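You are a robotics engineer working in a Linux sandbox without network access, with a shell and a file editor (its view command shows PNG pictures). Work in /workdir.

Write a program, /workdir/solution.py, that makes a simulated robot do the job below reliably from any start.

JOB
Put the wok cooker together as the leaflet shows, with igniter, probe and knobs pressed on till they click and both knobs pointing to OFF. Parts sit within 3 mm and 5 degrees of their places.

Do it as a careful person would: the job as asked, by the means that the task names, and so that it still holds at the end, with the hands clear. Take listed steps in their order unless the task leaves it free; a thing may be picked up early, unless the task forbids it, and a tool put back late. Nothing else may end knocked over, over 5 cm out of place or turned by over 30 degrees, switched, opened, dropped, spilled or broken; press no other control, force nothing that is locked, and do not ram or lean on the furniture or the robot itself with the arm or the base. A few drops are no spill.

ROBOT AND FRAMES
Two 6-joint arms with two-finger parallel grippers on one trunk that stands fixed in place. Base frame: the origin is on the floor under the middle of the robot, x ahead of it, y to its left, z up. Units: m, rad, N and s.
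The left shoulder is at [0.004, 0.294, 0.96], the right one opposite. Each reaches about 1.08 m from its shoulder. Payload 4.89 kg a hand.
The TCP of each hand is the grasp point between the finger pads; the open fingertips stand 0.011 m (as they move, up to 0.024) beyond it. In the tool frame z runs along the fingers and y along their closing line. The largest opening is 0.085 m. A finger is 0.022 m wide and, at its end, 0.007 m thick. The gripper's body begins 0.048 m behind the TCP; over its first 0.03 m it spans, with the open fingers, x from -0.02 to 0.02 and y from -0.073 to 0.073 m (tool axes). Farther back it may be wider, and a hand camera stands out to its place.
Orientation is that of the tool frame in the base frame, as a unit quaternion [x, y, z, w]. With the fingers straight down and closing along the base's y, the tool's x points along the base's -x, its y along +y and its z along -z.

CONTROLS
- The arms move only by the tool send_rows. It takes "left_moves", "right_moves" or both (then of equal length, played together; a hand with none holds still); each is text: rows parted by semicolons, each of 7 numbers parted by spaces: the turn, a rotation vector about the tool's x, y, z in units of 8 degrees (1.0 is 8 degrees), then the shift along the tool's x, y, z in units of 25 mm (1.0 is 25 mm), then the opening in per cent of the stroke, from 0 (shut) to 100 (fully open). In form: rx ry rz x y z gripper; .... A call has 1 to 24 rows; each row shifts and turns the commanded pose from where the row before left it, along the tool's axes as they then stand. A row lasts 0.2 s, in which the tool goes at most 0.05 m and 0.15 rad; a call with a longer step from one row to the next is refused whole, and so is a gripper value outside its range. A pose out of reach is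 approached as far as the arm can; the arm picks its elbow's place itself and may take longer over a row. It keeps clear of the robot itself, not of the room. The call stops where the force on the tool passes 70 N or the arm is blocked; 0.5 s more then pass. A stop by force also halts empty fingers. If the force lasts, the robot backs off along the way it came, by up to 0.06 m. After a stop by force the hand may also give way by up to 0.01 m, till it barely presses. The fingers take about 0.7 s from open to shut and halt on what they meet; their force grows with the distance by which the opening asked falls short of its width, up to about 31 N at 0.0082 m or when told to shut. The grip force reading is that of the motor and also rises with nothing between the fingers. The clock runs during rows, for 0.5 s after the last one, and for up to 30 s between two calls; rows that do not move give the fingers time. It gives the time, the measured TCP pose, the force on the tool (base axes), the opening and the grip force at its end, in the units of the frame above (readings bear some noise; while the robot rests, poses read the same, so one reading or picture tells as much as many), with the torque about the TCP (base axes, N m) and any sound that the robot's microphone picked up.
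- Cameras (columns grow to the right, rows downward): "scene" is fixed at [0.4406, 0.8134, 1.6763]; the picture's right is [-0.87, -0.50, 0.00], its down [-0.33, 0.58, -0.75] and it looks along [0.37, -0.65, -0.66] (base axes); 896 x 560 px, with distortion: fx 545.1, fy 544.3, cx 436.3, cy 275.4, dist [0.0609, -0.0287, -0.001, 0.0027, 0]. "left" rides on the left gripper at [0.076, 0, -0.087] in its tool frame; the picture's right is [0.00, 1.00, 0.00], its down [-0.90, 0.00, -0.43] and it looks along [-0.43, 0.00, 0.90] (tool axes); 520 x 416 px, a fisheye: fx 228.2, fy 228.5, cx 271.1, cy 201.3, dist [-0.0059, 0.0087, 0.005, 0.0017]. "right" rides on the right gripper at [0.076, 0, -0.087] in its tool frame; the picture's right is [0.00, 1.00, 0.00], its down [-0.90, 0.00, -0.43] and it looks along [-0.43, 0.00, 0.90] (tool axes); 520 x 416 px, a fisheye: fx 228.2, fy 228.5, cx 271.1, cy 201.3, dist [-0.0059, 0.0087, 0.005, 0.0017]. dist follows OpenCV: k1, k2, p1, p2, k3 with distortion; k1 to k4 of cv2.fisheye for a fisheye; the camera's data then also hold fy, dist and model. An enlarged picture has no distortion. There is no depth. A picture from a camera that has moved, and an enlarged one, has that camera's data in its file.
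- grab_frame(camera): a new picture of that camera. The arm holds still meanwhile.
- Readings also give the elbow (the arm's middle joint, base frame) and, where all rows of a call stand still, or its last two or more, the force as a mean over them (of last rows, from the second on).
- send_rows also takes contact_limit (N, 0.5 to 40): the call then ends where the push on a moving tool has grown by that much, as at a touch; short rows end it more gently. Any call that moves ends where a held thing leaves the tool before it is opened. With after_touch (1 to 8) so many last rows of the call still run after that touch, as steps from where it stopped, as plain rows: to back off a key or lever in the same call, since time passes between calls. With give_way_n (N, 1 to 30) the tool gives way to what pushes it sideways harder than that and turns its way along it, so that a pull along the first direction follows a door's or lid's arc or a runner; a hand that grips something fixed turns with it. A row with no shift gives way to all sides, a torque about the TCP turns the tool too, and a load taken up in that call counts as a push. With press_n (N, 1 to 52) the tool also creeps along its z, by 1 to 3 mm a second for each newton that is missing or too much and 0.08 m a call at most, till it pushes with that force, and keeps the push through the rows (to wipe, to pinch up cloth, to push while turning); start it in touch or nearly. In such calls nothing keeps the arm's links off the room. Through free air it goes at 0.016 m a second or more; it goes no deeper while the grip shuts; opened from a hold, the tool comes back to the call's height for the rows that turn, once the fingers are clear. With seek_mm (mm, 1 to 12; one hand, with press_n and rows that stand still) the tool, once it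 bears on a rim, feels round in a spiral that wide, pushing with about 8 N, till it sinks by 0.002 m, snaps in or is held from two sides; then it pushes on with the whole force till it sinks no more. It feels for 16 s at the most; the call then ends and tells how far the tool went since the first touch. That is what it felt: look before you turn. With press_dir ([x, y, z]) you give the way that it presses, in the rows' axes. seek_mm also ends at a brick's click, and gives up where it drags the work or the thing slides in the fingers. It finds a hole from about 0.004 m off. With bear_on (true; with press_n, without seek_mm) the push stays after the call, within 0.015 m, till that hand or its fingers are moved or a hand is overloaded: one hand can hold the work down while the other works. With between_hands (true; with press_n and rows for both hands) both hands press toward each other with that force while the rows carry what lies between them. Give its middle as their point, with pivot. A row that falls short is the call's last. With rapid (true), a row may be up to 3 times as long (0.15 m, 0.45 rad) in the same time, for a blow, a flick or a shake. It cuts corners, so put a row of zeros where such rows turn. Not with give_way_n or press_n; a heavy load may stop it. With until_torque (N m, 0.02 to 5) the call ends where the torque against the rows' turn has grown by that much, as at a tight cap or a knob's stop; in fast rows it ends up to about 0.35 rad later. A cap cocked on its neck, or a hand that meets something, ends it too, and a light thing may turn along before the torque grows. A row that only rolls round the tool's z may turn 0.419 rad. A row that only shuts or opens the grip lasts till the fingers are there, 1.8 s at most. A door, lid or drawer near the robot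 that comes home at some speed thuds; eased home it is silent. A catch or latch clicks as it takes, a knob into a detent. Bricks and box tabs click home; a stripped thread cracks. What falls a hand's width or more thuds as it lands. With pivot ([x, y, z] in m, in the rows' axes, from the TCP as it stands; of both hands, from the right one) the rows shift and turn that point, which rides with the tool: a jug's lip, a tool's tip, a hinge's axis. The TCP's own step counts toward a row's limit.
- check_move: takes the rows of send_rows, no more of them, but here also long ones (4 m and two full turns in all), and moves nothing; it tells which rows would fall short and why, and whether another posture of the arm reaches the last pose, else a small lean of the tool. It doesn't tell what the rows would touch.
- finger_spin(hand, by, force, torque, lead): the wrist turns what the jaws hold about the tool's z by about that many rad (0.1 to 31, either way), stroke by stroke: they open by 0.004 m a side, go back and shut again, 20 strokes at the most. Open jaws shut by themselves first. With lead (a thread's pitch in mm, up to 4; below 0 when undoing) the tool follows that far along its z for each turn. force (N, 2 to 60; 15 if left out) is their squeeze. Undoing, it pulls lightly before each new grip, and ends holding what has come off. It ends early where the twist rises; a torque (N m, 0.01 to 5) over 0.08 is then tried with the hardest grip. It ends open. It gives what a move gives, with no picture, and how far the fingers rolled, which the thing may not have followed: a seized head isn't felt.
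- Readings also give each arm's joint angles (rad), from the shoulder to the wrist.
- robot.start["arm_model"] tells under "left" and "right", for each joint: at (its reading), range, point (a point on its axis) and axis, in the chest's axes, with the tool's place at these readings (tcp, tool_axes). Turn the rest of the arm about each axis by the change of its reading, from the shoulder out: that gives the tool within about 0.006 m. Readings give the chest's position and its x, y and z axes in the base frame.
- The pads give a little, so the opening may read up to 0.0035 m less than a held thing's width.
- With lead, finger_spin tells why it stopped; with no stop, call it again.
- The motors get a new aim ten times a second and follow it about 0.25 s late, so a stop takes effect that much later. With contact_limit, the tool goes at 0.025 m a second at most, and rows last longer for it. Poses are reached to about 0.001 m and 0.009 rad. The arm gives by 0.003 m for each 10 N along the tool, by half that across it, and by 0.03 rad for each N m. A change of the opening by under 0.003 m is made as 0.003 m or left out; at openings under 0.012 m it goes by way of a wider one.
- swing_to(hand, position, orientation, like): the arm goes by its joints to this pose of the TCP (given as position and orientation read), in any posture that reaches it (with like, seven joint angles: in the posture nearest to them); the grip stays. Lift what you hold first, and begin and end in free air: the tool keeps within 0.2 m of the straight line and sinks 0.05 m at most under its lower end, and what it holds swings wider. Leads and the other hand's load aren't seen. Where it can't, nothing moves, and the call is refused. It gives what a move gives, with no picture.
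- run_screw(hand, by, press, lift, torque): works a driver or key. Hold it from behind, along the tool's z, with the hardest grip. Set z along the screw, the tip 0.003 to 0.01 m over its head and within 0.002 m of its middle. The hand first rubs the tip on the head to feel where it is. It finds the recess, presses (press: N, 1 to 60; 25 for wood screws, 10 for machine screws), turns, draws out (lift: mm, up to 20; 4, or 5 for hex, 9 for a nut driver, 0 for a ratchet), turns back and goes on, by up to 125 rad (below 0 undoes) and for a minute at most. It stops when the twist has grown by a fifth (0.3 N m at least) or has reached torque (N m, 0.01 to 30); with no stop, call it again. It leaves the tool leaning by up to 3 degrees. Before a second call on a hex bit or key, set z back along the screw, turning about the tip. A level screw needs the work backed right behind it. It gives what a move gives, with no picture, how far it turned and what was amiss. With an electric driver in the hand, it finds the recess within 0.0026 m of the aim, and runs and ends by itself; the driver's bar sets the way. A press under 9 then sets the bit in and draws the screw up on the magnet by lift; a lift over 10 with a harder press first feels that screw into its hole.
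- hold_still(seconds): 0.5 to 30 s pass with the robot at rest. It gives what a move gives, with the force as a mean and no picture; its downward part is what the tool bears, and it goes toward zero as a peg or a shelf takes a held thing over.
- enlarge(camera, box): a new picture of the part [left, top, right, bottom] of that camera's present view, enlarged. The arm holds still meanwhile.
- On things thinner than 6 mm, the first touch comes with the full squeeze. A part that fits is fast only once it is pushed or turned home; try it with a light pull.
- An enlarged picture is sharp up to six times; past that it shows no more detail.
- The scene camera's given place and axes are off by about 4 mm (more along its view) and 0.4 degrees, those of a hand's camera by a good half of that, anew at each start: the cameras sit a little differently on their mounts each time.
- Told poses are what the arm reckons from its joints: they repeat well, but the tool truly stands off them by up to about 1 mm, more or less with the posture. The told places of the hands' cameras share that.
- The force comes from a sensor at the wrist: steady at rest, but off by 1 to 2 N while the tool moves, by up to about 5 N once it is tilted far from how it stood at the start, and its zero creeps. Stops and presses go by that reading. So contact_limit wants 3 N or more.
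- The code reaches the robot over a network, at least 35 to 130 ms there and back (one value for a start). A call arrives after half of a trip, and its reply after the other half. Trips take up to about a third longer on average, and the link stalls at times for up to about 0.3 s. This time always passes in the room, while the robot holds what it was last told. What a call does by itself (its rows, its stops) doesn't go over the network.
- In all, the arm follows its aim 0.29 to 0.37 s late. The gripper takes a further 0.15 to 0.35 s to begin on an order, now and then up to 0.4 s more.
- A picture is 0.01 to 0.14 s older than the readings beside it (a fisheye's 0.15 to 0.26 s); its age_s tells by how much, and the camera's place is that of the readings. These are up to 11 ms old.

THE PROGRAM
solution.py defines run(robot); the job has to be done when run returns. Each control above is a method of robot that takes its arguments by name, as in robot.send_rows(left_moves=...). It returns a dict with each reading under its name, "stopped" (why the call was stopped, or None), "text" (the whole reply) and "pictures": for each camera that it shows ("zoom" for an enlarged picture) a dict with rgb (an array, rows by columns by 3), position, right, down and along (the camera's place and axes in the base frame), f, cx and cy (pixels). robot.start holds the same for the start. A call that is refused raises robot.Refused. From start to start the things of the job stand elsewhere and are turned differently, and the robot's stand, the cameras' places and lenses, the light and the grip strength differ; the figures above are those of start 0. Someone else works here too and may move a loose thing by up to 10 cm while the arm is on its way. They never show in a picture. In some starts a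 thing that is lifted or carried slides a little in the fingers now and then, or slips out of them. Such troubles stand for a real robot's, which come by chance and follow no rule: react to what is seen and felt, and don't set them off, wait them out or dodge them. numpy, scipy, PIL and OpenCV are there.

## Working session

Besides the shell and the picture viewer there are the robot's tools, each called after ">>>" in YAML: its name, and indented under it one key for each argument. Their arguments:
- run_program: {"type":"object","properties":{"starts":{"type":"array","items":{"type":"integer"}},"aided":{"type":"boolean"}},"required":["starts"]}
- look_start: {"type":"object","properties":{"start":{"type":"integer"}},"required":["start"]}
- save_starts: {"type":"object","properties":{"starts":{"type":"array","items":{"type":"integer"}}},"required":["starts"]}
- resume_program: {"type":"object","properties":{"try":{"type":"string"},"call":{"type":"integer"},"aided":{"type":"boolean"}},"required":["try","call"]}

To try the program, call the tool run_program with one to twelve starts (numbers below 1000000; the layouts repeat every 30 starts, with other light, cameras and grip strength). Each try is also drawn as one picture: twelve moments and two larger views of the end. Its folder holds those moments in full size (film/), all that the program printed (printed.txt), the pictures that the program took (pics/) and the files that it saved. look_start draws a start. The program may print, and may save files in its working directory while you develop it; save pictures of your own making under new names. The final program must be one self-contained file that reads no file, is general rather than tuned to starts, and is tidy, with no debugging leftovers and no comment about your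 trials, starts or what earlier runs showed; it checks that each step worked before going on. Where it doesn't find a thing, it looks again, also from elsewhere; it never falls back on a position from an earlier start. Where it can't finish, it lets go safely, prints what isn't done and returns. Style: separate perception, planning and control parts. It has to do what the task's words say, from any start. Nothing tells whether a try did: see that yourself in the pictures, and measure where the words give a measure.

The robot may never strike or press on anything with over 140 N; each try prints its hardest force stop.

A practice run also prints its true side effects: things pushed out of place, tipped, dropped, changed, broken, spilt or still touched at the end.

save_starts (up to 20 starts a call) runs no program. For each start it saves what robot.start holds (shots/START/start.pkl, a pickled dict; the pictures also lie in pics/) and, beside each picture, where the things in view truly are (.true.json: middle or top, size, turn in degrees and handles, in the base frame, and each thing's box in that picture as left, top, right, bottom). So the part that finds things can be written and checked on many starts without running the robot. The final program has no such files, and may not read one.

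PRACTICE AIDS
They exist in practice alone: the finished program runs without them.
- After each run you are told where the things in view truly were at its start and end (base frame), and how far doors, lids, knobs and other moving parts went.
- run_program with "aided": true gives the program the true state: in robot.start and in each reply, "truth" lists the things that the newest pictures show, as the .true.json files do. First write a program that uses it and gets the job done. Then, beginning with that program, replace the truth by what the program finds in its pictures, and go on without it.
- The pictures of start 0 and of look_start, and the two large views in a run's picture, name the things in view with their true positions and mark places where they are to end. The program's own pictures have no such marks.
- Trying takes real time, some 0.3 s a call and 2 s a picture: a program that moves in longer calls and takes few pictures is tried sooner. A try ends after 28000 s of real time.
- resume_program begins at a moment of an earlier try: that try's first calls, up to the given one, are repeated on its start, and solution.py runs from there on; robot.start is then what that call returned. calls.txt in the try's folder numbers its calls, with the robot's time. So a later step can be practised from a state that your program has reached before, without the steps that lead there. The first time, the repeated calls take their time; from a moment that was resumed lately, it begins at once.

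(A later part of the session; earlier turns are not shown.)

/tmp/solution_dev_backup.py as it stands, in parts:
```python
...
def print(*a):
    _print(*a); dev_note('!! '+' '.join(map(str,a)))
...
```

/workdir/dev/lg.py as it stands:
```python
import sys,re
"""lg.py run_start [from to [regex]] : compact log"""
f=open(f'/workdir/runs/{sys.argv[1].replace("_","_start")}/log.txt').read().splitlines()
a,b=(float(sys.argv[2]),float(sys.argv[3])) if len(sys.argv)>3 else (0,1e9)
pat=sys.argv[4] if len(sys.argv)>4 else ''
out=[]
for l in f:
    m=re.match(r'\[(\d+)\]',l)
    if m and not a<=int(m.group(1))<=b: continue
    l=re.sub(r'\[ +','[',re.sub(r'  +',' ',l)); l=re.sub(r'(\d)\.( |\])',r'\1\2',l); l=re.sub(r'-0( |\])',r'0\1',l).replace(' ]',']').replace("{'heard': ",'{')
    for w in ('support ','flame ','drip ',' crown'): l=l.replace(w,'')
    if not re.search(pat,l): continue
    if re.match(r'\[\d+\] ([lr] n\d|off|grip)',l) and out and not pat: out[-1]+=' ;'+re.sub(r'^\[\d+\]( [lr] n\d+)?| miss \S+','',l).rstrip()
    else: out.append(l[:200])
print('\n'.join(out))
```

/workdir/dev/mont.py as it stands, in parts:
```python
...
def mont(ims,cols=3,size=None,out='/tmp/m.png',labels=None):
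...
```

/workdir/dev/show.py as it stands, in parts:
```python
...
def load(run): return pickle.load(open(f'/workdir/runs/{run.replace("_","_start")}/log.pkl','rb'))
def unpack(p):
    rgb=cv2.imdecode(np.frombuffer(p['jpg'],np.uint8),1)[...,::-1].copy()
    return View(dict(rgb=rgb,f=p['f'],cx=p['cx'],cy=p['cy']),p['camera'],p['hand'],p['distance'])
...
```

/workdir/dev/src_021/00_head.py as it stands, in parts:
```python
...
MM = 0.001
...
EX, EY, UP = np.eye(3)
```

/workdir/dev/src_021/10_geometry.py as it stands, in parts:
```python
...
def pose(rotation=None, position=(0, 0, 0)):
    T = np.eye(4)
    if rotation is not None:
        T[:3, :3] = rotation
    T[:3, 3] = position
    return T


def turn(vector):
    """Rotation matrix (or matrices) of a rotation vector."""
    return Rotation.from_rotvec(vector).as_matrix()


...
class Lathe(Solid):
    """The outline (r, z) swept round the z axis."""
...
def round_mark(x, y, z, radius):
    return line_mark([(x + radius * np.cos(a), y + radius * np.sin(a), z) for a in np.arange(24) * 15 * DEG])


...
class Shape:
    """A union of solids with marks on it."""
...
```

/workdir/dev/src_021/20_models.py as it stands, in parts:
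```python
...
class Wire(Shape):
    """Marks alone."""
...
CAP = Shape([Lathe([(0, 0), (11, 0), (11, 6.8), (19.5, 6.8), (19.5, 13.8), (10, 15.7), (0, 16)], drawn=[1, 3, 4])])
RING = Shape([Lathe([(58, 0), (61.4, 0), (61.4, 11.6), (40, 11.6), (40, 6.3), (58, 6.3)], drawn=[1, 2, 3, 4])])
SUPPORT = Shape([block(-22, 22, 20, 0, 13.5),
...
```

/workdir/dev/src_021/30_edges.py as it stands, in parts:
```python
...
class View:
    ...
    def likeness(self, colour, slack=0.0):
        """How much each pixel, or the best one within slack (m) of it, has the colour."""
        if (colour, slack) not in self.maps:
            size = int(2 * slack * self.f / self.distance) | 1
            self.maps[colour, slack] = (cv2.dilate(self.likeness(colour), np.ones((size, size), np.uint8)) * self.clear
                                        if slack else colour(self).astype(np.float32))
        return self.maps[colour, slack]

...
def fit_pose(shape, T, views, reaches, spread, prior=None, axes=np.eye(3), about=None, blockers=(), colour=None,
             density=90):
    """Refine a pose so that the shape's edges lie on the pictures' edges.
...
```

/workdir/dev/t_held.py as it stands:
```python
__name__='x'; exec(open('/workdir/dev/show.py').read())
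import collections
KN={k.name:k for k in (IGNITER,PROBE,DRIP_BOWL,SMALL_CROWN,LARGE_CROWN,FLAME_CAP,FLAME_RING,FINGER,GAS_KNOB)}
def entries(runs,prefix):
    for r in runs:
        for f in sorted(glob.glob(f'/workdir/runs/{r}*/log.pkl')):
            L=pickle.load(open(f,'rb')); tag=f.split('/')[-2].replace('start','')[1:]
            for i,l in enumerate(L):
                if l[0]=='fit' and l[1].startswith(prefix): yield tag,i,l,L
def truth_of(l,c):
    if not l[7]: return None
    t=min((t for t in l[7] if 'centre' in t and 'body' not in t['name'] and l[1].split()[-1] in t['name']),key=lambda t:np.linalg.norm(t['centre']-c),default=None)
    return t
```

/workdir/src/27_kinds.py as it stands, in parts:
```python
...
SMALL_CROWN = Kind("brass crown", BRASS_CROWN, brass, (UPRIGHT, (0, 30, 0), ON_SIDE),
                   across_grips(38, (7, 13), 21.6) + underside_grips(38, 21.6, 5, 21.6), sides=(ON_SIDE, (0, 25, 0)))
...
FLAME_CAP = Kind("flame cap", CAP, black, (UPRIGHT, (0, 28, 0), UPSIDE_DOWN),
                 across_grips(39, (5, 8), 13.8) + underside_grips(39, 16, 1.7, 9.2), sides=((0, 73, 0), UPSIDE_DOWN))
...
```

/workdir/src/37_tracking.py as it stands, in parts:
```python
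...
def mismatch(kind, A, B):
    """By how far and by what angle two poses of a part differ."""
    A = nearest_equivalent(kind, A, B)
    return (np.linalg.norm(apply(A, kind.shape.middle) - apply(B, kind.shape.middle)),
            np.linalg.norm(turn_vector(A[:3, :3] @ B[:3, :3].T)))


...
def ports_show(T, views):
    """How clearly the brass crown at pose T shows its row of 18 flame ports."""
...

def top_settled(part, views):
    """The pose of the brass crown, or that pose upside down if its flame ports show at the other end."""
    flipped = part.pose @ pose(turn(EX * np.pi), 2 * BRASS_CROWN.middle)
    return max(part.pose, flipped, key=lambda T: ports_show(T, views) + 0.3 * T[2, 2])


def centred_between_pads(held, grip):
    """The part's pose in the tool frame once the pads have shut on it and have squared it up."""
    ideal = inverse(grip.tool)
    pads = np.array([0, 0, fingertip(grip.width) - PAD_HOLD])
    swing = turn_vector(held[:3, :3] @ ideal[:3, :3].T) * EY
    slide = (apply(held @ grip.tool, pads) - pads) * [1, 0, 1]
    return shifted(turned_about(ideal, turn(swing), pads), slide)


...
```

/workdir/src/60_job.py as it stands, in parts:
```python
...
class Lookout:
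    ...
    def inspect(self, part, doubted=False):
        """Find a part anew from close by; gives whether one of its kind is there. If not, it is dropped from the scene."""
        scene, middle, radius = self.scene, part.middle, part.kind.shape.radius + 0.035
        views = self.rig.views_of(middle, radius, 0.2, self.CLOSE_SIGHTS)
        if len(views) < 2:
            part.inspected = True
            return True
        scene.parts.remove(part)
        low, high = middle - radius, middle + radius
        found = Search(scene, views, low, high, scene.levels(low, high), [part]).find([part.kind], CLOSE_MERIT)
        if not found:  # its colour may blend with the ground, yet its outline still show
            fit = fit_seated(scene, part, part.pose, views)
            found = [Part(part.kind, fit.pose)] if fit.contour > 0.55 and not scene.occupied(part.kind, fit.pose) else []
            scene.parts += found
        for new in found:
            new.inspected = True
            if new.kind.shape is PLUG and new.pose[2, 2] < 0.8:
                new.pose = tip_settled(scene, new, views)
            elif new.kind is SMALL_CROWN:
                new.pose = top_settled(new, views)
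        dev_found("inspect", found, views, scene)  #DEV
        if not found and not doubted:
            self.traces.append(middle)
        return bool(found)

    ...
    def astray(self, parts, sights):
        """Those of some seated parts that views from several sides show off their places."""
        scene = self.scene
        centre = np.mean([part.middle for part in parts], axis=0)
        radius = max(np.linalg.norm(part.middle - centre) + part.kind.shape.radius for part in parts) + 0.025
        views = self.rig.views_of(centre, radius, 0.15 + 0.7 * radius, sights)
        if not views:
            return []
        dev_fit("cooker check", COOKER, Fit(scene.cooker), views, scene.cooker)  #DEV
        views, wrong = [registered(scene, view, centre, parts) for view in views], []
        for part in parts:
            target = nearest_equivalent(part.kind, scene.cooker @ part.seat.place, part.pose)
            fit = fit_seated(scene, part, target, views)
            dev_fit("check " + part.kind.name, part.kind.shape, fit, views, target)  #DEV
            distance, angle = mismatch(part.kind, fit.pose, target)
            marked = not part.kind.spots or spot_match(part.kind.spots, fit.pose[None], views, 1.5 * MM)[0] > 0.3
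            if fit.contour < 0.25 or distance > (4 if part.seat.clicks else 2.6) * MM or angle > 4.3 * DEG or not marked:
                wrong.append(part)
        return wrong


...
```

```bash
cd /workdir && python3 - <<'EOF'
import re
p='src/37_tracking.py'; s=open(p).read()
old=s[s.index('def top_settled'):s.index('def centred_between_pads')]
new='''def spigot_shows(T, views):
    """Whether the flame cap at pose T shows the rim of its spigot's end."""
    return fit_pose(SPIGOT_END, T, views, np.array([2, 1.2]) * MM, (1 * MM, 0.02)).support > 0.33


def top_settled(kind, T, views):
    """The pose T, or for a part whose outline is much the same upside down, the way up that its details show."""
    if kind is SMALL_CROWN:
        flipped = T @ pose(turn(EX * np.pi), 21.6 * MM * UP)
        return max(T, flipped, key=lambda rival: ports_show(rival, views) + 0.3 * rival[2, 2])
    if kind is FLAME_CAP and abs(T[2, 2]) > 0.7:
        down, up = sorted([T, T @ pose(turn(EX * np.pi), 20.6 * MM * UP)], key=lambda rival: rival[2, 2])
        return down if spigot_shows(down, views) else up
    return T


'''
s=s.replace(old,new); open(p,'w').write(s)
p='src/20_models.py'; s=open(p).read()
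s=s.replace('''RING = Shape([Lathe([(58''','''SPIGOT_END = Wire([], [(a, b, -normal) for a, b, normal in round_mark(0, 0, 0, 9.3)])
RING = Shape([Lathe([(58'''); open(p,'w').write(s)
p='src/60_job.py'; s=open(p).read()
s=s.replace('''            elif new.kind is SMALL_CROWN:
                new.pose = top_settled(new, views)
''','''            new.pose = top_settled(new.kind, new.pose, views)
''')
s=s.replace("distance, angle = mismatch(part.kind, fit.pose, target)\n            marked","distance, angle = mismatch(part.kind, top_settled(part.kind, fit.pose, views), target)\n            marked")
open(p,'w').write(s)
EOF
python3 dev/build.py; cat dev/env.py | head -20
cat > dev/t_top.py <<'EOF'
exec(open('/workdir/dev/t_held.py').read())
out=[]
for tag,i,l,L in entries(sys.argv[1:],'check brass'):
    vs=[unpack(p) for p in l[5]]; T=l[3]; F=T@pose(turn(EX*np.pi),21.6*MM*UP)
    out.append((ports_show(T,vs)-ports_show(F,vs),ports_show(T,vs),tag,i))
out.sort(); print(len(out)); print(np.round([o[:2] for o in out[:8]],2),[o[2:] for o in out[:8]])
EOF
python3 dev/t_top.py 023 022 021 017; python3 dev/lg.py 023_17 0 2000 'knob|Trouble' | cut -c1-160 | sed -n 2,36p; python3 dev/lg.py 022_2173 0 2000 'knob|Trouble' | cut -c1-160 | sed -n 2,30p
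```

```text
built 2549
"""load all src files + helpers for offline work"""
import sys,pickle,glob,time,json; sys.path.insert(0,'/workdir/dev')
from mont import mont
for _f in sorted(glob.glob('/workdir/src/*.py')): exec(compile(open(_f).read(),_f,'exec'))
np.set_printoptions(linewidth=200,suppress=True)
def campose(p):
    R=np.stack([p['right'],p['down'],p['along']],1); u,_,v=np.linalg.svd(R); return pose(u@v,p['position'])
def overlay(shape,T,view,step=0.0015,col=(0,0,255),im=None):
    if im is None: im=np.ascontiguousarray(view.rgb[...,::-1])
    P,t,o,c=visible_edges(shape,T,view,step)
    for u in view.project(P)[0]: cv2.circle(im,(int(u[0]*16),int(u[1]*16)),10,col,-1,cv2.LINE_AA,4)
    return im
gam=lambda a,g=0.65:np.uint8(255*(a/255.)**g)
SURVEY=(4,5,6,7,10,11,13,14,17,20,25,27)
def survey(s):
    L=pickle.load(open(f'/workdir/runs/007_start{s}/log.pkl','rb'))
    mount={L[i]['side']:calibrate_mount(L[i]['pic'],inverse(L[i]['T'])@campose(L[i]['pic'])) for i in (1,10)}
    told={L[i]['side']:inverse(L[i]['T'])@campose(L[i]['pic']) for i in (1,10)}
    V=[]
    for l in L:
39
[[-1.65  0.72]
 [-1.05  2.25]
 [ 0.94  3.35]
 [ 1.67  3.95]
 [ 2.18  5.16]
 [ 2.28  4.41]
 [ 2.4   5.43]
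 [ 2.44  3.68]] [('22_3289', 136), ('17_1147', 131), ('21_2105', 139), ('22_3160', 120), ('17_1337', 349), ('17_1178', 109), ('22_3193', 158), ('21_2012', 120)]
[279] == knob >> right cost 2.7 tilt 60/35 gap 7 grip 42
[290] #122 pick knob: c0.36 s0.39 n300 mv[1.5 0.3 1.2] tn[1.1 0 0.8] | [-1.6 0.1 0.6] t0
[303] #128 held knob: c0.84 s0.80 n165 mv[0.4 0.1 0.3] tn[0.9 -0.7 0] | [-0.4 -0.2 1.9] t94
[318] #136 inspect: knob 0.99 [0.551 -0.076 0.929] t90
[318] == knob >> right cost 1.8 tilt 31/62 gap 7 grip 101
[323] #138 pick knob: c0.52 s0.50 n197 mv[1 1.2 0.4] tn[-0.4 1 0.3] | [-0.8 -0.5 1.4] t90
[336] #144 held knob: c0.81 s0.81 n148 mv[0.8 0 0] tn[0.1 -0.5 0.1] | [0.2 0 1.4] t179
[352] #152 inspect: knob 1.36 [0.548 -0.076 0.922] t180
[352] == knob >> left cost 1.2 tilt 30/23 gap 7 grip 84
[363] #155 pick knob: c0.81 s0.81 n99 mv[1.5 0.6 0.8] tn[0 0 0] | [-1.7 -0.3 0.7] t180
[375] #161 held knob: c0.82 s0.82 n69 mv[0.2 -0.2 0.1] tn[0 0.1 0] | [-1.2 -0.4 0.9] t127
[394] #171 comb: knob 0.98 [0.611 0.047 0.916] t93
[450] #188 inspect: knob 1.37 [0.489 -0.145 0.919] t28
[471] #196 comb: knob 0.90 [0.739 -0.056 0.909] t129
[489] #200 inspect: knob 0.97 [0.733 -0.097 0.938] t22
[489] == knob right cost 0.2 tilt 22/0 gap 7 grip 0
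[496] #202 pick knob: c0.07 s0.07 n302 mv[0.6 -2.3 0] tn[-0.3 0.7 0.2] | [-186.6 23 -13.4] t127
[504] #206 inspect: knob 0.93 [0.743 -0.135 0.92] t44
[504] !! Trouble: the knob is not as it was seen.
[514] == knob right cost 0.2 tilt 28/0 gap 7 grip 0
[521] #212 pick knob: c0.39 s0.41 n302 mv[-0.5 0.1 0] tn[0 -0.5 -0.5] | [0.2 0.1 1.3] t29
[534] #218 held knob: c0.76 s0.76 n193 mv[0.3 -0.1 -0.4] tn[0.1 -1.3 0.2] | [-0.3 -0.6 1] t0
[561] #234 check knob: c0.68 s0.65 n675 mv[0.1 -0.2 -0.6] tn[0.2 -0.3 -0.6] | [-0.9 -0.6 1.9] t0
[561] !! knob recovered: True
[564] == knob right cost 0.8 tilt 36/12 gap 7 grip 48
[572] #239 pick knob: c0.25 s0.18 n295 mv[0.4 0.3 -0.2] tn[-0.3 1.5 -12.1] | [-196.6 58.9 5.4] t127
[581] #243 inspect: knob 0.87 [0.745 -0.132 0.919] t39
[581] !! Trouble: the knob is not as it was seen.
[591] == knob right cost 1.2 tilt 31/12 gap 7 grip 49
[601] #250 pick knob: c0.08 s0.10 n302 mv[-1 -3 -0.2] tn[-1.3 0 2.6] | [-197.2 59 6.5] t127
[611] #254 inspect: knob 0.95 [0.744 -0.131 0.919] t50
[611] !! Trouble: the knob is not as it was seen.
[621] == knob right cost 1.2 tilt 23/48 gap 7 grip 16
[629] #260 pick knob: c0.11 s0.10 n299 mv[-0.3 -3.5 0.2] tn[0 -1.5 -5.3] | [-197.2 58.1 6.1] t127
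[637] #264 inspect: knob 0.87 [0.746 -0.13 0.917] t39
[91] !! Trouble: the left arm stopped on its way: stopped in row 19 (left hand): the held thing left the tool; the commanded pose is now the measured one.
[306] !! Trouble: the left arm stopped on its way: stopped in row 12 (left hand): the held thing left the tool; the commanded pose is now the measured one.
[595] == knob left cost 0.2 tilt 0/0 gap 7 grip 0
[607] #310 pick knob: c0.46 s0.45 n301 mv[0.4 0.9 -0.3] tn[-0.3 0.2 -1.6] | [-0.6 0 1] t0
[619] !! Trouble: the left arm stopped on its way: stopped in row 10 (left hand): the held thing left the tool; the commanded pose is now the measured one.
[630] #322 comb: knob 0.80 [0.555 -0.247 0.924] t9
[662] #332 comb: knob 0.79 [0.617 -0.339 0.923] t0
[678] #336 inspect: knob 0.00 [0.616 -0.339 0.922] t1
[688] #340 inspect: knob 0.00 [0.616 -0.339 0.923] t1
[698] #344 inspect: knob 0.00 [0.616 -0.339 0.923] t1
[698] !! Trouble: no way was found to bring a part to its place.
[712] #350 inspect: knob 0.00 [0.616 -0.339 0.922] t0
[722] #354 inspect: knob 0.00 [0.616 -0.339 0.923] t1
[722] !! Trouble: no way was found to bring a part to its place.
[737] #360 inspect: knob 0.00 [0.616 -0.339 0.923] t0
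[747] #364 inspect: knob 0.00 [0.616 -0.339 0.922] t1
[747] !! Trouble: no way was found to bring a part to its place.
[762] #370 inspect: knob 0.00 [0.616 -0.339 0.923] t0
[772] #374 inspect: knob 0.00 [0.616 -0.339 0.922] t1
[772] !! Trouble: no way was found to bring a part to its place.
[787] #380 inspect: knob 0.00 [0.616 -0.339 0.922] t0
[797] #384 inspect: knob 0.00 [0.616 -0.339 0.922] t1
[797] !! Trouble: no way was found to bring a part to its place.
[812] #390 inspect: knob 0.00 [0.616 -0.339 0.923] t0
[822] #394 inspect: knob 0.00 [0.616 -0.339 0.922] t1
[822] !! Trouble: no way was found to bring a part to its place.
[837] #400 inspect: knob 0.00 [0.616 -0.339 0.923] t0
[847] #404 inspect: knob 0.00 [0.616 -0.339 0.923] t1
[847] !! Trouble: no way was found to bring a part to its place.
```

```bash
cd /workdir && python3 dev/show.py 022_3289 136 136r 017_1147 131 131r s400 c4
```

```text
(no output)
```

View /tmp/m.png

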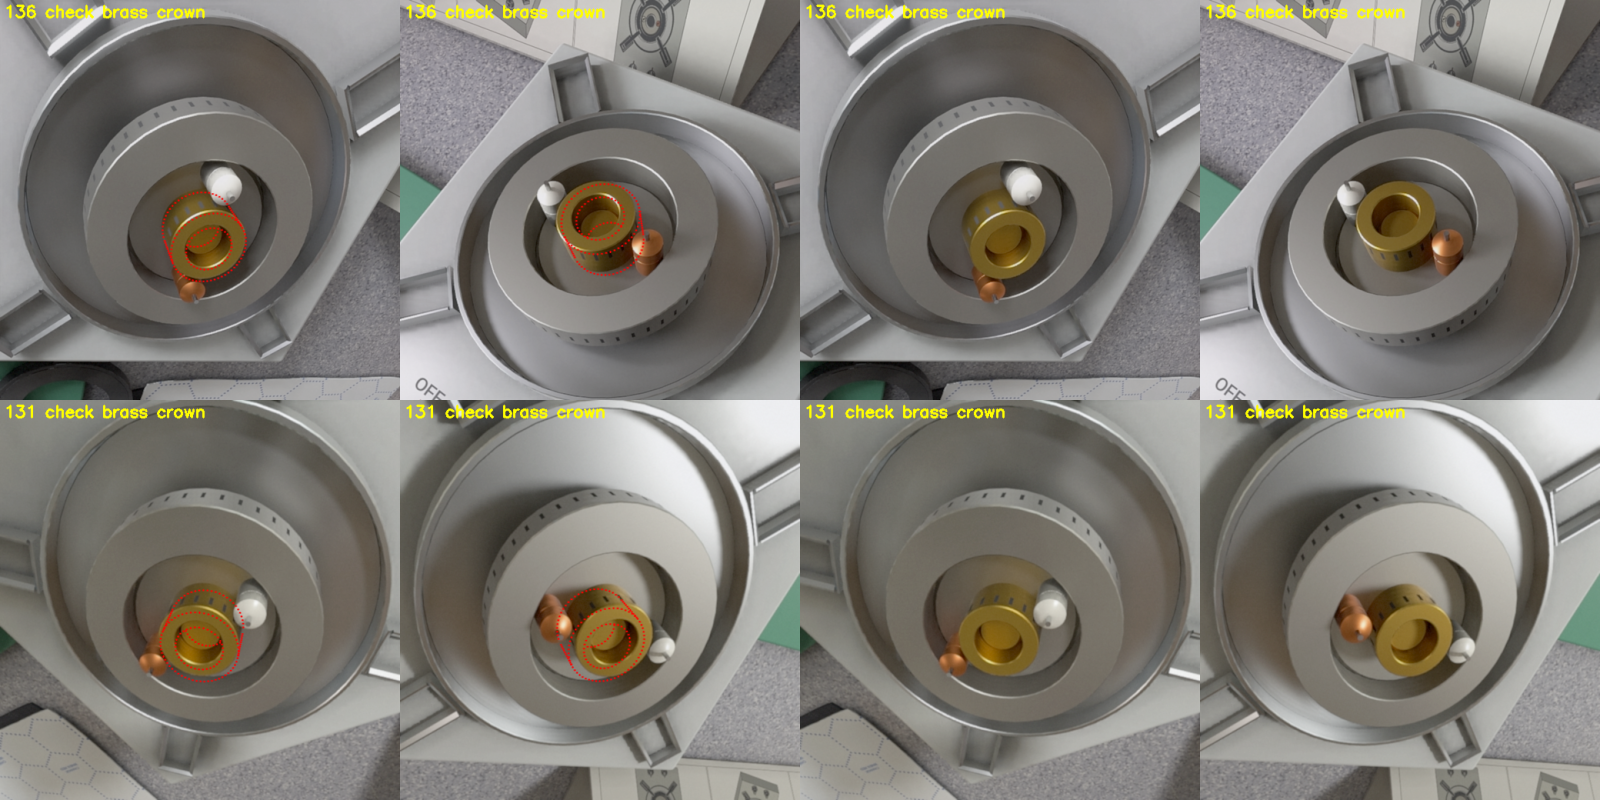

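```bash
cd /workdir && python3 - <<'EOF'
exec(open('/workdir/dev/t_held.py').read())
for run,a,b in(('023_17',162,190),('022_2173',316,332),('023_15',150,186)):
    L=load(run)
    for i in range(a,b):
        l=L[i]
        if l[0]=='found': print(run,i,l[1],len(l[2]),[p['distance'] for p in l[2]][:1])
EOF
python3 dev/show.py 023_17 136 136r 171r 022_2173 322r 327r s400 c4
```

```text
023_17 171 comb 3 [np.float64(0.30074007730163543)]
023_17 175 inspect 3 [np.float64(0.20105573076798974)]
023_17 180 inspect 3 [np.float64(0.19983413890194865)]
023_17 184 inspect 3 [np.float64(0.19968992493588858)]
023_17 188 inspect 3 [np.float64(0.19972497900961084)]
022_2173 322 comb 3 [np.float64(0.30006986821955606)]
022_2173 327 inspect 3 [np.float64(0.20021728888681278)]
023_15 153 comb 3 [np.float64(0.30084300885064347)]
023_15 157 inspect 3 [np.float64(0.20006119732343935)]
023_15 185 comb 3 [np.float64(0.2996313917388431)]
```

View /tmp/m.png

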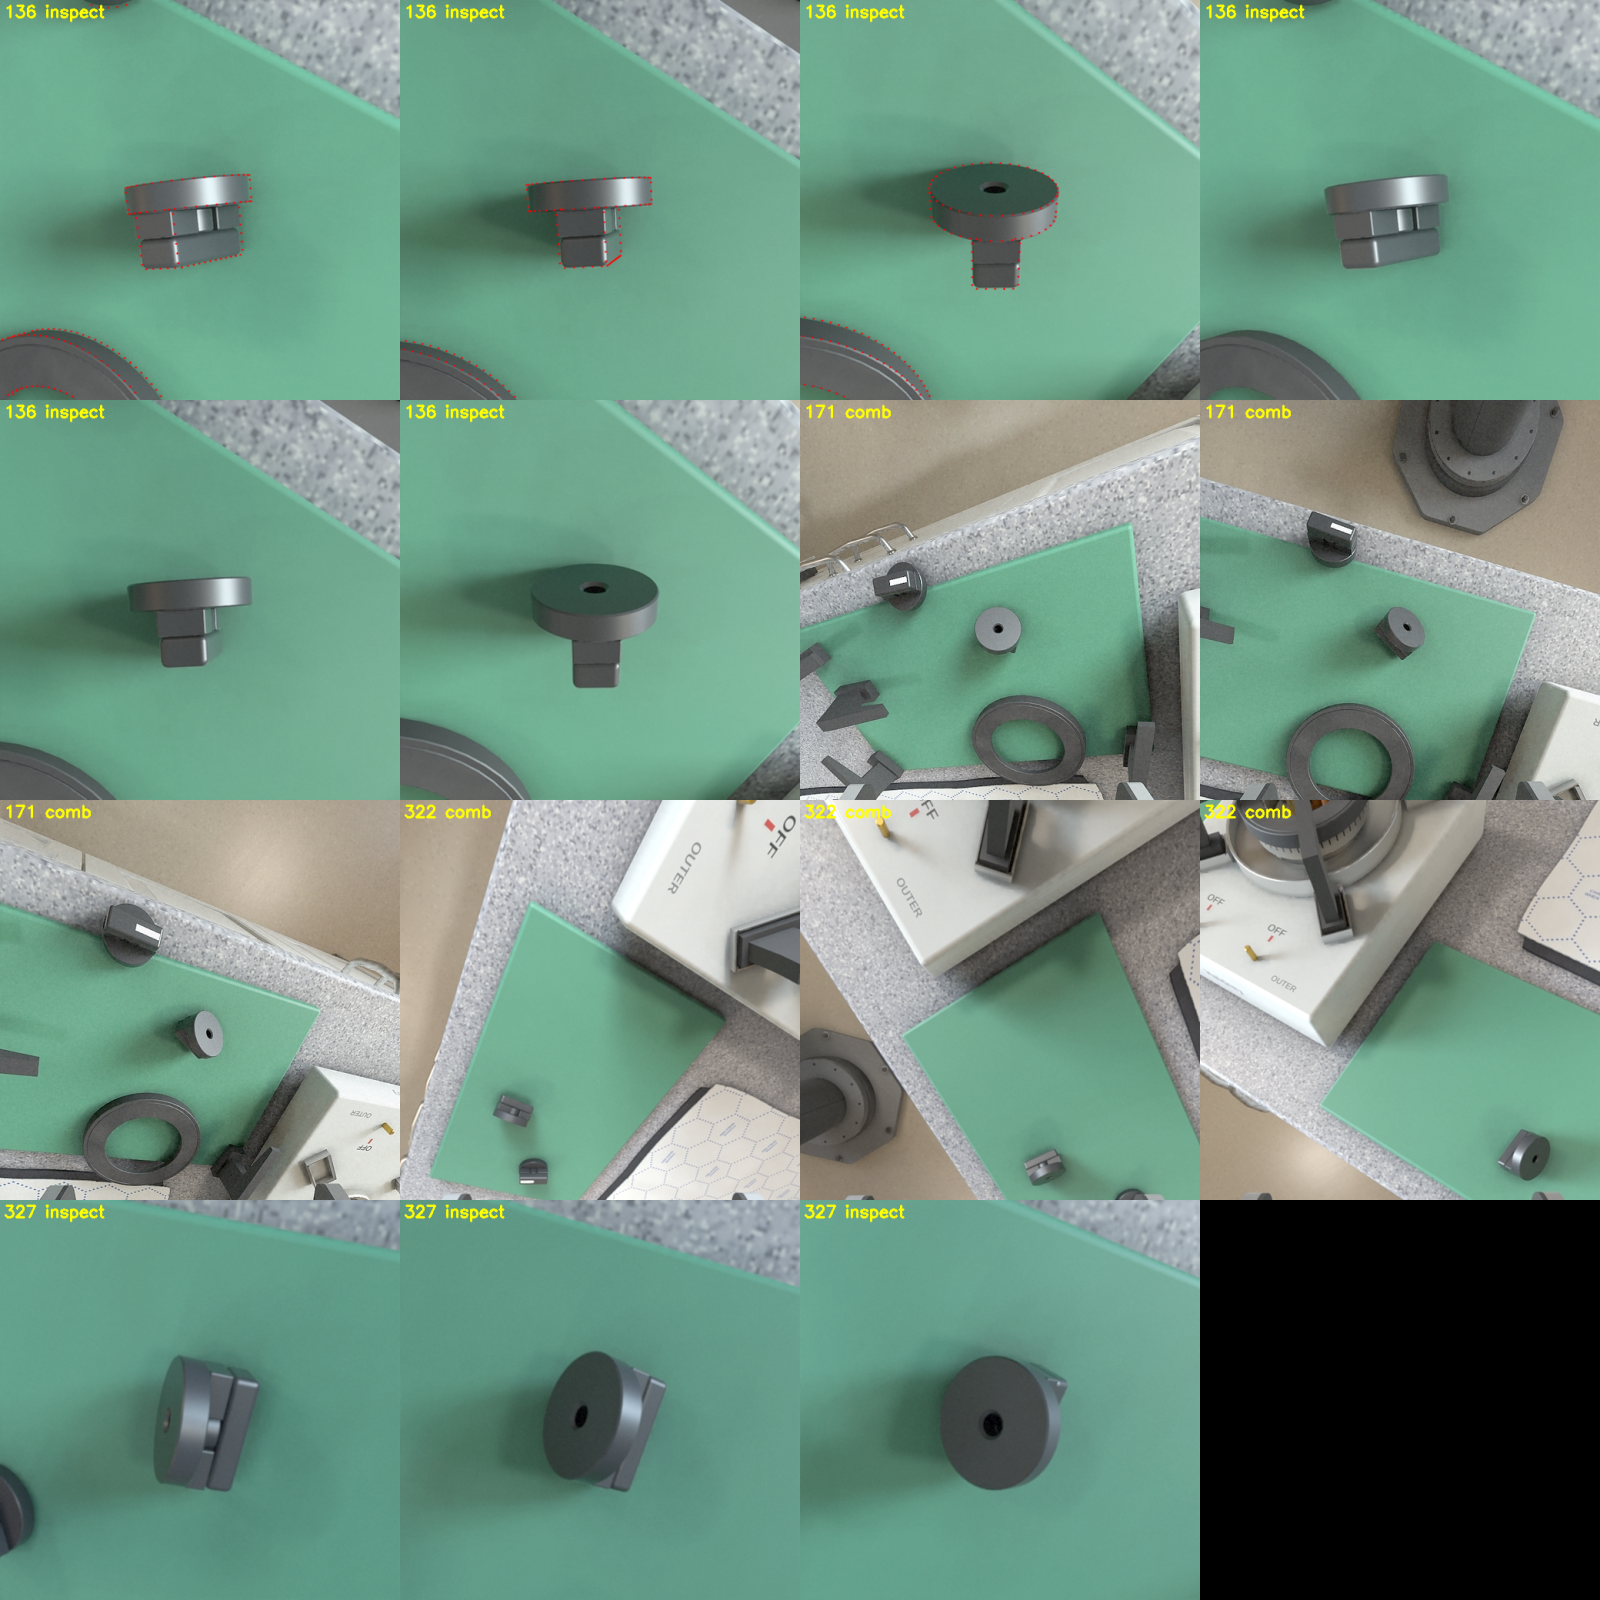

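```bash
cd /workdir && cat > dev/t_kn.py <<'EOF'
exec(open('/workdir/dev/t_held.py').read())
ims=[]
for run,i in(('023_17',136),('023_17',171),('022_2173',322),('022_2173',327),('023_15',157),('023_15',195)):
    L=load(run); l=L[i]
    for p in l[2]:
        v=unpack(p); ims.append(gam(v.rgb[...,::-1]).copy()); ims.append(cv2.cvtColor(np.uint8(255*v.likeness(black)),cv2.COLOR_GRAY2BGR))
mont(ims,6,250)
EOF
python3 dev/t_kn.py
```

```text
(no output)
```

View /tmp/m.png

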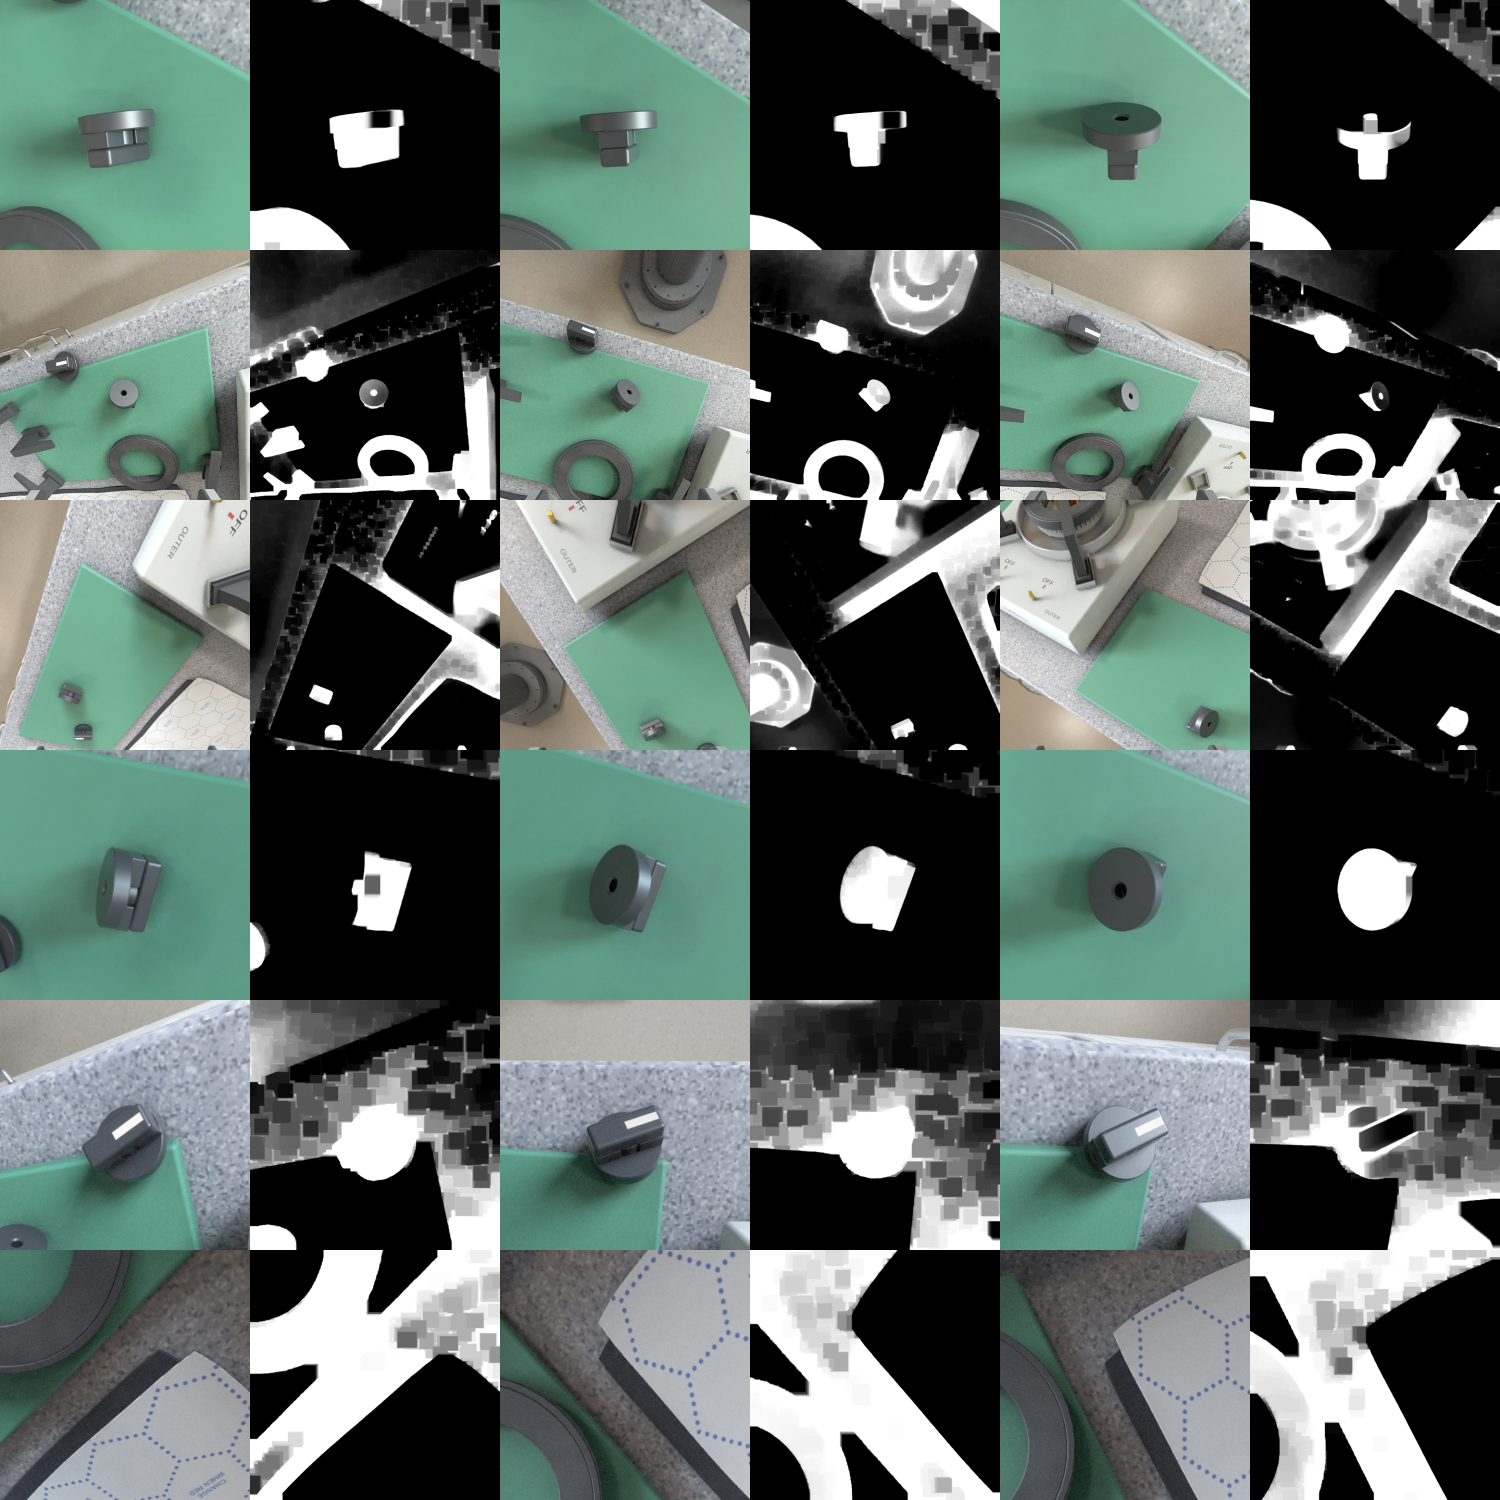

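```bash
cd /workdir && cat dev/hooks.py | head -80; python3 - <<'EOF'
exec(open('/workdir/dev/t_held.py').read())
L=load('023_17'); l=L[171]; print(len(l),[type(x) for x in l]); l=L[202]; print([t for t in l[7] if 'knob' in t['name']])
EOF
```

```text
# ---- development hooks
import pickle, time, traceback, os
LOG=[]; TXT=open('log.txt','w'); STATE=dict(clock=0.0,truth=None,n=0)
np.set_printoptions(linewidth=200,suppress=True)
def dev_note(s):
    TXT.write(f"[{STATE['clock']:.0f}] {s}\n"); TXT.flush()
def dev_reply(arm,reply,options,n,miss):
    STATE['clock']=reply['clock']
    extra={k:v for k,v in reply.items() if not k.startswith(('left_','right_','chest','stopped')) and 'joints allow' not in k and 'first touch' not in k and k not in('text','pictures','clock','truth')}
    stop=reply['stopped'] or ''
    if 'changed by as much' in stop: stop='touch'
    if 'it sank and bears' in stop: stop='sank'
    if options.get('contact_limit',4)>4 or 'seek_mm' in options or stop or miss>0.003 or extra:
        dev_note(f"   {arm.side[0]} n{n} {'seek' if 'seek_mm' in options else options.get('contact_limit','')} miss {miss*1000:.1f} F{arm.force.round(0)} w{arm.width*1000:.1f} {stop} {extra or ''}")
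    LOG.append(('reply',reply['clock'],reply['text']))
def dev_truth(reply):
    STATE['truth']=reply.get('truth')
def _pack(v):
    return dict(jpg=cv2.imencode('.png',v.rgb[...,::-1])[1].tobytes(),f=v.f,cx=v.centre[0],cy=v.centre[1],camera=v.camera,hand=v.hand,distance=v.distance)
_packed={}
def _views(views):
    for v in views:
        if not hasattr(v,'pk'): v.pk=_pack(v)
    return [v.pk for v in views]
def _shape_name(shape):
    return [k for k,v in globals().items() if v is shape][0]
def _kind_name(kind):
    return [k for k,v in globals().items() if v is kind][0]
def _scene():
    sc=STATE['job'].scene
    seats=[s for step in LEAFLET for s in step]
    return dict(cooker=sc.cooker.copy(),counter=sc.counter,boards=[(BOARDS.index(b),T.copy()) for b,T in sc.boards.items()],parts=[(_kind_name(p.kind),p.pose.copy(),seats.index(p.seat) if p.seat else None) for p in sc.parts])
def dev_fit(name,shape,fit,views,was=None):
    s=f"#{len(LOG)} {name}: c{fit.contour:.2f} s{fit.support:.2f} n{fit.count}"
    if was is not None: s+=f" mv{((apply(fit.pose,shape.middle)-apply(was,shape.middle))*1000).round(1)} tn{np.degrees(turn_vector(fit.pose[:3,:3]@was[:3,:3].T)).round(1)}"
    if STATE['truth']:
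        c=apply(fit.pose,shape.middle); key='body' if shape is COOKER else name.split()[-1]
        if shape is COOKER: c=apply(fit.pose,np.array([-0.0168,0,-0.017]))
        t=min((t for t in STATE['truth'] if 'centre' in t and key in t['name']),key=lambda t:np.linalg.norm(t['centre']-c),default=None)
        if t: s+=f" | {((t['centre']-c)*1000).round(1)} t{t['tilt']}"
    dev_note(s); LOG.append(('fit',name,_shape_name(shape),fit.pose,was,_views(views),_scene(),STATE['truth']))
def dev_found(name,found,views,scene):
    dev_note(f"#{len(LOG)} {name}: "+' | '.join(f"{p.kind.name.split()[-1]} {p.merit:.2f} {p.middle.round(3)} t{np.degrees(np.arccos(min(1,p.pose[2,2]))):.0f}" for p in found))
    LOG.append(('found',name,_views(views),_scene()))
def dev_move(m):
    a,b=m.source@m.grip.tool,m.target@m.grip.tool
    dev_note(f"== {m.part.kind.name}{'' if m.seat else ' >>'} {m.side} cost {m.cost:.1f} tilt {np.degrees(np.arccos(min(1,-a[2,2]))):.0f}/{np.degrees(np.arccos(min(1,-b[2,2]))):.0f} gap {m.gap*1000:.0f} grip {m.part.kind.grips.index(m.grip) if False else [g is m.grip for g in m.part.kind.grips].index(True)}")
_print=print
def print(*a):
    _print(*a); dev_note('!! '+' '.join(map(str,a)))
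def dev_run(robot,Job):
    t0=time.time()
    try:
        STATE['job']=job=Job(robot); job.run()
    except Exception:
        print(traceback.format_exc())
    pickle.dump(LOG,open('log.pkl','wb'))
    _print(f"clock {STATE['clock']:.0f} real {time.time()-t0:.0f} cpu {time.process_time():.0f}")
4 [<class 'str'>, <class 'str'>, <class 'list'>, <class 'dict'>]
[{'name': 'black gas knob', 'centre': [0.489, -0.145, 0.92], 'size': [0.038, 0.038, 0.024], 'yaw': -5.0, 'tilt': 29, 'foot_top_z': [0.899, 0.94]}, {'name': 'black gas knob', 'centre': [0.547, -0.076, 0.925], 'size': [0.038, 0.038, 0.024], 'yaw': -32.0, 'tilt': 127, 'foot_top_z': [0.902, 0.947]}]
```

```bash
cd /workdir && for r in 023_1 023_19; do echo $r; python3 dev/lg.py $r 0 2000 'knob' | cut -c1-130 | sed -n 2,40p | grep -v 'held'; done; python3 dev/lg.py 023_15 280 410 'knob|comb' | cut -c1-130
```

```text
023_1
[223] == knob >> right cost 1.1 tilt 48/47 gap 7 grip 16
[233] #101 pick knob: c0.32 s0.36 n300 mv[0.5 -0.2 0.7] tn[0 -0.4 0.6] | [-0.2 0.4 0.7] t0
[266] #117 comb: knob 1.05 [0.554 -0.134 0.929] t92
[276] #121 inspect: knob 0.89 [0.554 -0.134 0.929] t93
[285] #125 inspect: knob 1.43 [0.505 -0.335 0.919] t30
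[285] == knob right cost 0.3 tilt 30/0 gap 7 grip 0
[291] #127 pick knob: c0.38 s0.40 n302 mv[-0.6 0 0] tn[-0.2 -0.3 -0.5] | [0.6 -0.3 1] t30
[332] #149 check knob: c0.66 s0.62 n672 mv[-0.1 -0.2 -0.9] tn[0.2 -0.5 -0.4] | [-0.6 0.8 1.7] t0
[332] !! knob recovered: True
[335] == knob >> right cost 2.9 tilt 57/6 gap 7 grip 12
[346] #154 pick knob: c0.40 s0.40 n306 mv[-0.5 0.2 0.3] tn[1.2 1.1 -0.3] | [0.7 0 2] t94
[373] #168 inspect: knob 1.71 [0.579 -0.252 0.923] t0
[373] == knob right cost 0.3 tilt 24/24 gap 7 grip 6
[377] #170 pick knob: c0.58 s0.57 n205 mv[0.2 0.2 0.4] tn[-0.2 -0.2 -0.2] | [-0.7 0.1 0.6] t0
[421] #195 check knob: c0.60 s0.57 n662 mv[0.4 0.3 -0.9] tn[-0.9 -0.3 -1.1] | [-1.2 0.2 1.8] t0
[421] #196 check knob: c0.61 s0.57 n668 mv[0.5 -0.1 -1] tn[0.7 0 0.5] | [-1.1 0.7 1.8] t0
[421] !! knob recovered: True
023_19
[306] == knob >> left cost 1.2 tilt 33/59 gap 7 grip 12
[313] #126 pick knob: c0.01 s0.02 n306 mv[-3.3 -1.2 0] tn[0 0 -0.2] | [-5.4 75.7 1.1] t0
[329] inject trouble the knob is not as it was seen
[343] #138 comb: knob 1.65 [0.788 -0.173 0.922] t0
[354] #142 inspect: knob 1.71 [0.787 -0.173 0.923] t0
[354] == knob right cost 0.2 tilt 12/12 gap 7 grip 4
[358] #144 pick knob: c0.43 s0.42 n305 mv[0.4 1 -0.4] tn[-0.1 0.1 -0.2] | [-1.2 -0.6 0.7] t0
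[398] #172 check knob: c0.64 s0.62 n673 mv[0.2 -0.1 -0.8] tn[-0.3 -0.5 -0.8] | [-0.8 0.6 1.1] t0
[398] !! knob recovered: True
[398] == knob >> left cost 2.8 tilt 48/47 gap 3 grip 39
[411] #175 pick knob: c0.48 s0.49 n299 mv[0.9 0.7 0.6] tn[-0.4 -0.1 -0.3] | [-2 -0.1 0.4] t0
[449] #191 inspect: knob 1.19 [0.789 -0.183 0.929] t93
[449] no way to overturn knob ((0, 178, 0),)
[462] #197 comb: knob 1.09 [0.789 -0.183 0.929] t94
[472] #201 inspect: knob 1.19 [0.789 -0.183 0.929] t94
[472] == knob >> left cost 3.1 tilt 58/6 gap 7 grip 12
[487] #205 pick knob: c0.48 s0.46 n306 mv[1.2 -0.1 0.4] tn[-0.1 0 0] | [-1.7 -0.1 1.4] t94
[516] #220 inspect: knob 1.79 [0.74 0.289 0.923] t0
[516] == knob left cost 0.0 tilt 0/0 gap 7 grip 0
[520] #222 pick knob: c0.50 s0.49 n302 mv[0.1 0.1 -0.1] tn[-0.2 -0.1 0] | [-0.9 0.4 0.9] t0
[556] #249 check knob: c0.60 s0.58 n663 mv[0.4 0.4 -0.6] tn[-1.1 0 -1.1] | [-0.9 0.1 0.9] t0
[556] #250 check knob: c0.63 s0.58 n664 mv[0.5 -0.1 -0.8] tn[0.9 0.2 -0.2] | [-1.1 0.6 1.1] t0
[556] !! knob recovered: True
[287] == knob >> right cost 2.6 tilt 60/35 gap 7 grip 42
[297] #136 pick knob: c0.32 s0.36 n300 mv[-0.5 0.7 0.2] tn[-0.3 0.1 0.4] | [0.4 0 0.1] t0
[310] #142 held knob: c0.85 s0.82 n165 mv[0.3 -0.1 0.1] tn[-0.3 -0.2 -0.2] | [-1 0.7 -0.7] t94
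[332] #153 comb: knob 1.13 [0.559 0.057 0.92] t33
[342] #157 inspect: knob 1.07 [0.559 0.056 0.92] t33
[342] == knob left cost 0.4 tilt 33/0 gap 7 grip 0
[348] #159 pick knob: c0.47 s0.47 n302 mv[1 -0.8 0.5] tn[-0.4 0 -0.2] | [-1.2 0.4 -0.2] t33
[361] #165 held knob: c0.73 s0.74 n184 mv[1.5 0 0.4] tn[-0.4 -1.3 0.6] | [-0.3 0.6 0.7] t1
[380] #179 check knob: c0.66 s0.64 n675 mv[0.2 0 -0.9] tn[0 -0.3 -0.7] | [-0.2 0.6 1.8] t0
[380] !! knob recovered: True
[380] no way to overturn knob ((0, 94.6, 0), (0, -94.6, 0))
[394] #185 comb: knob 0.88 [0.788 -0.053 0.913] t120
[407] #189 inspect: knob 0.89 [0.797 -0.017 0.916] t49
[407] == knob left cost 3.2 tilt 18/60 gap 7 grip 20
```

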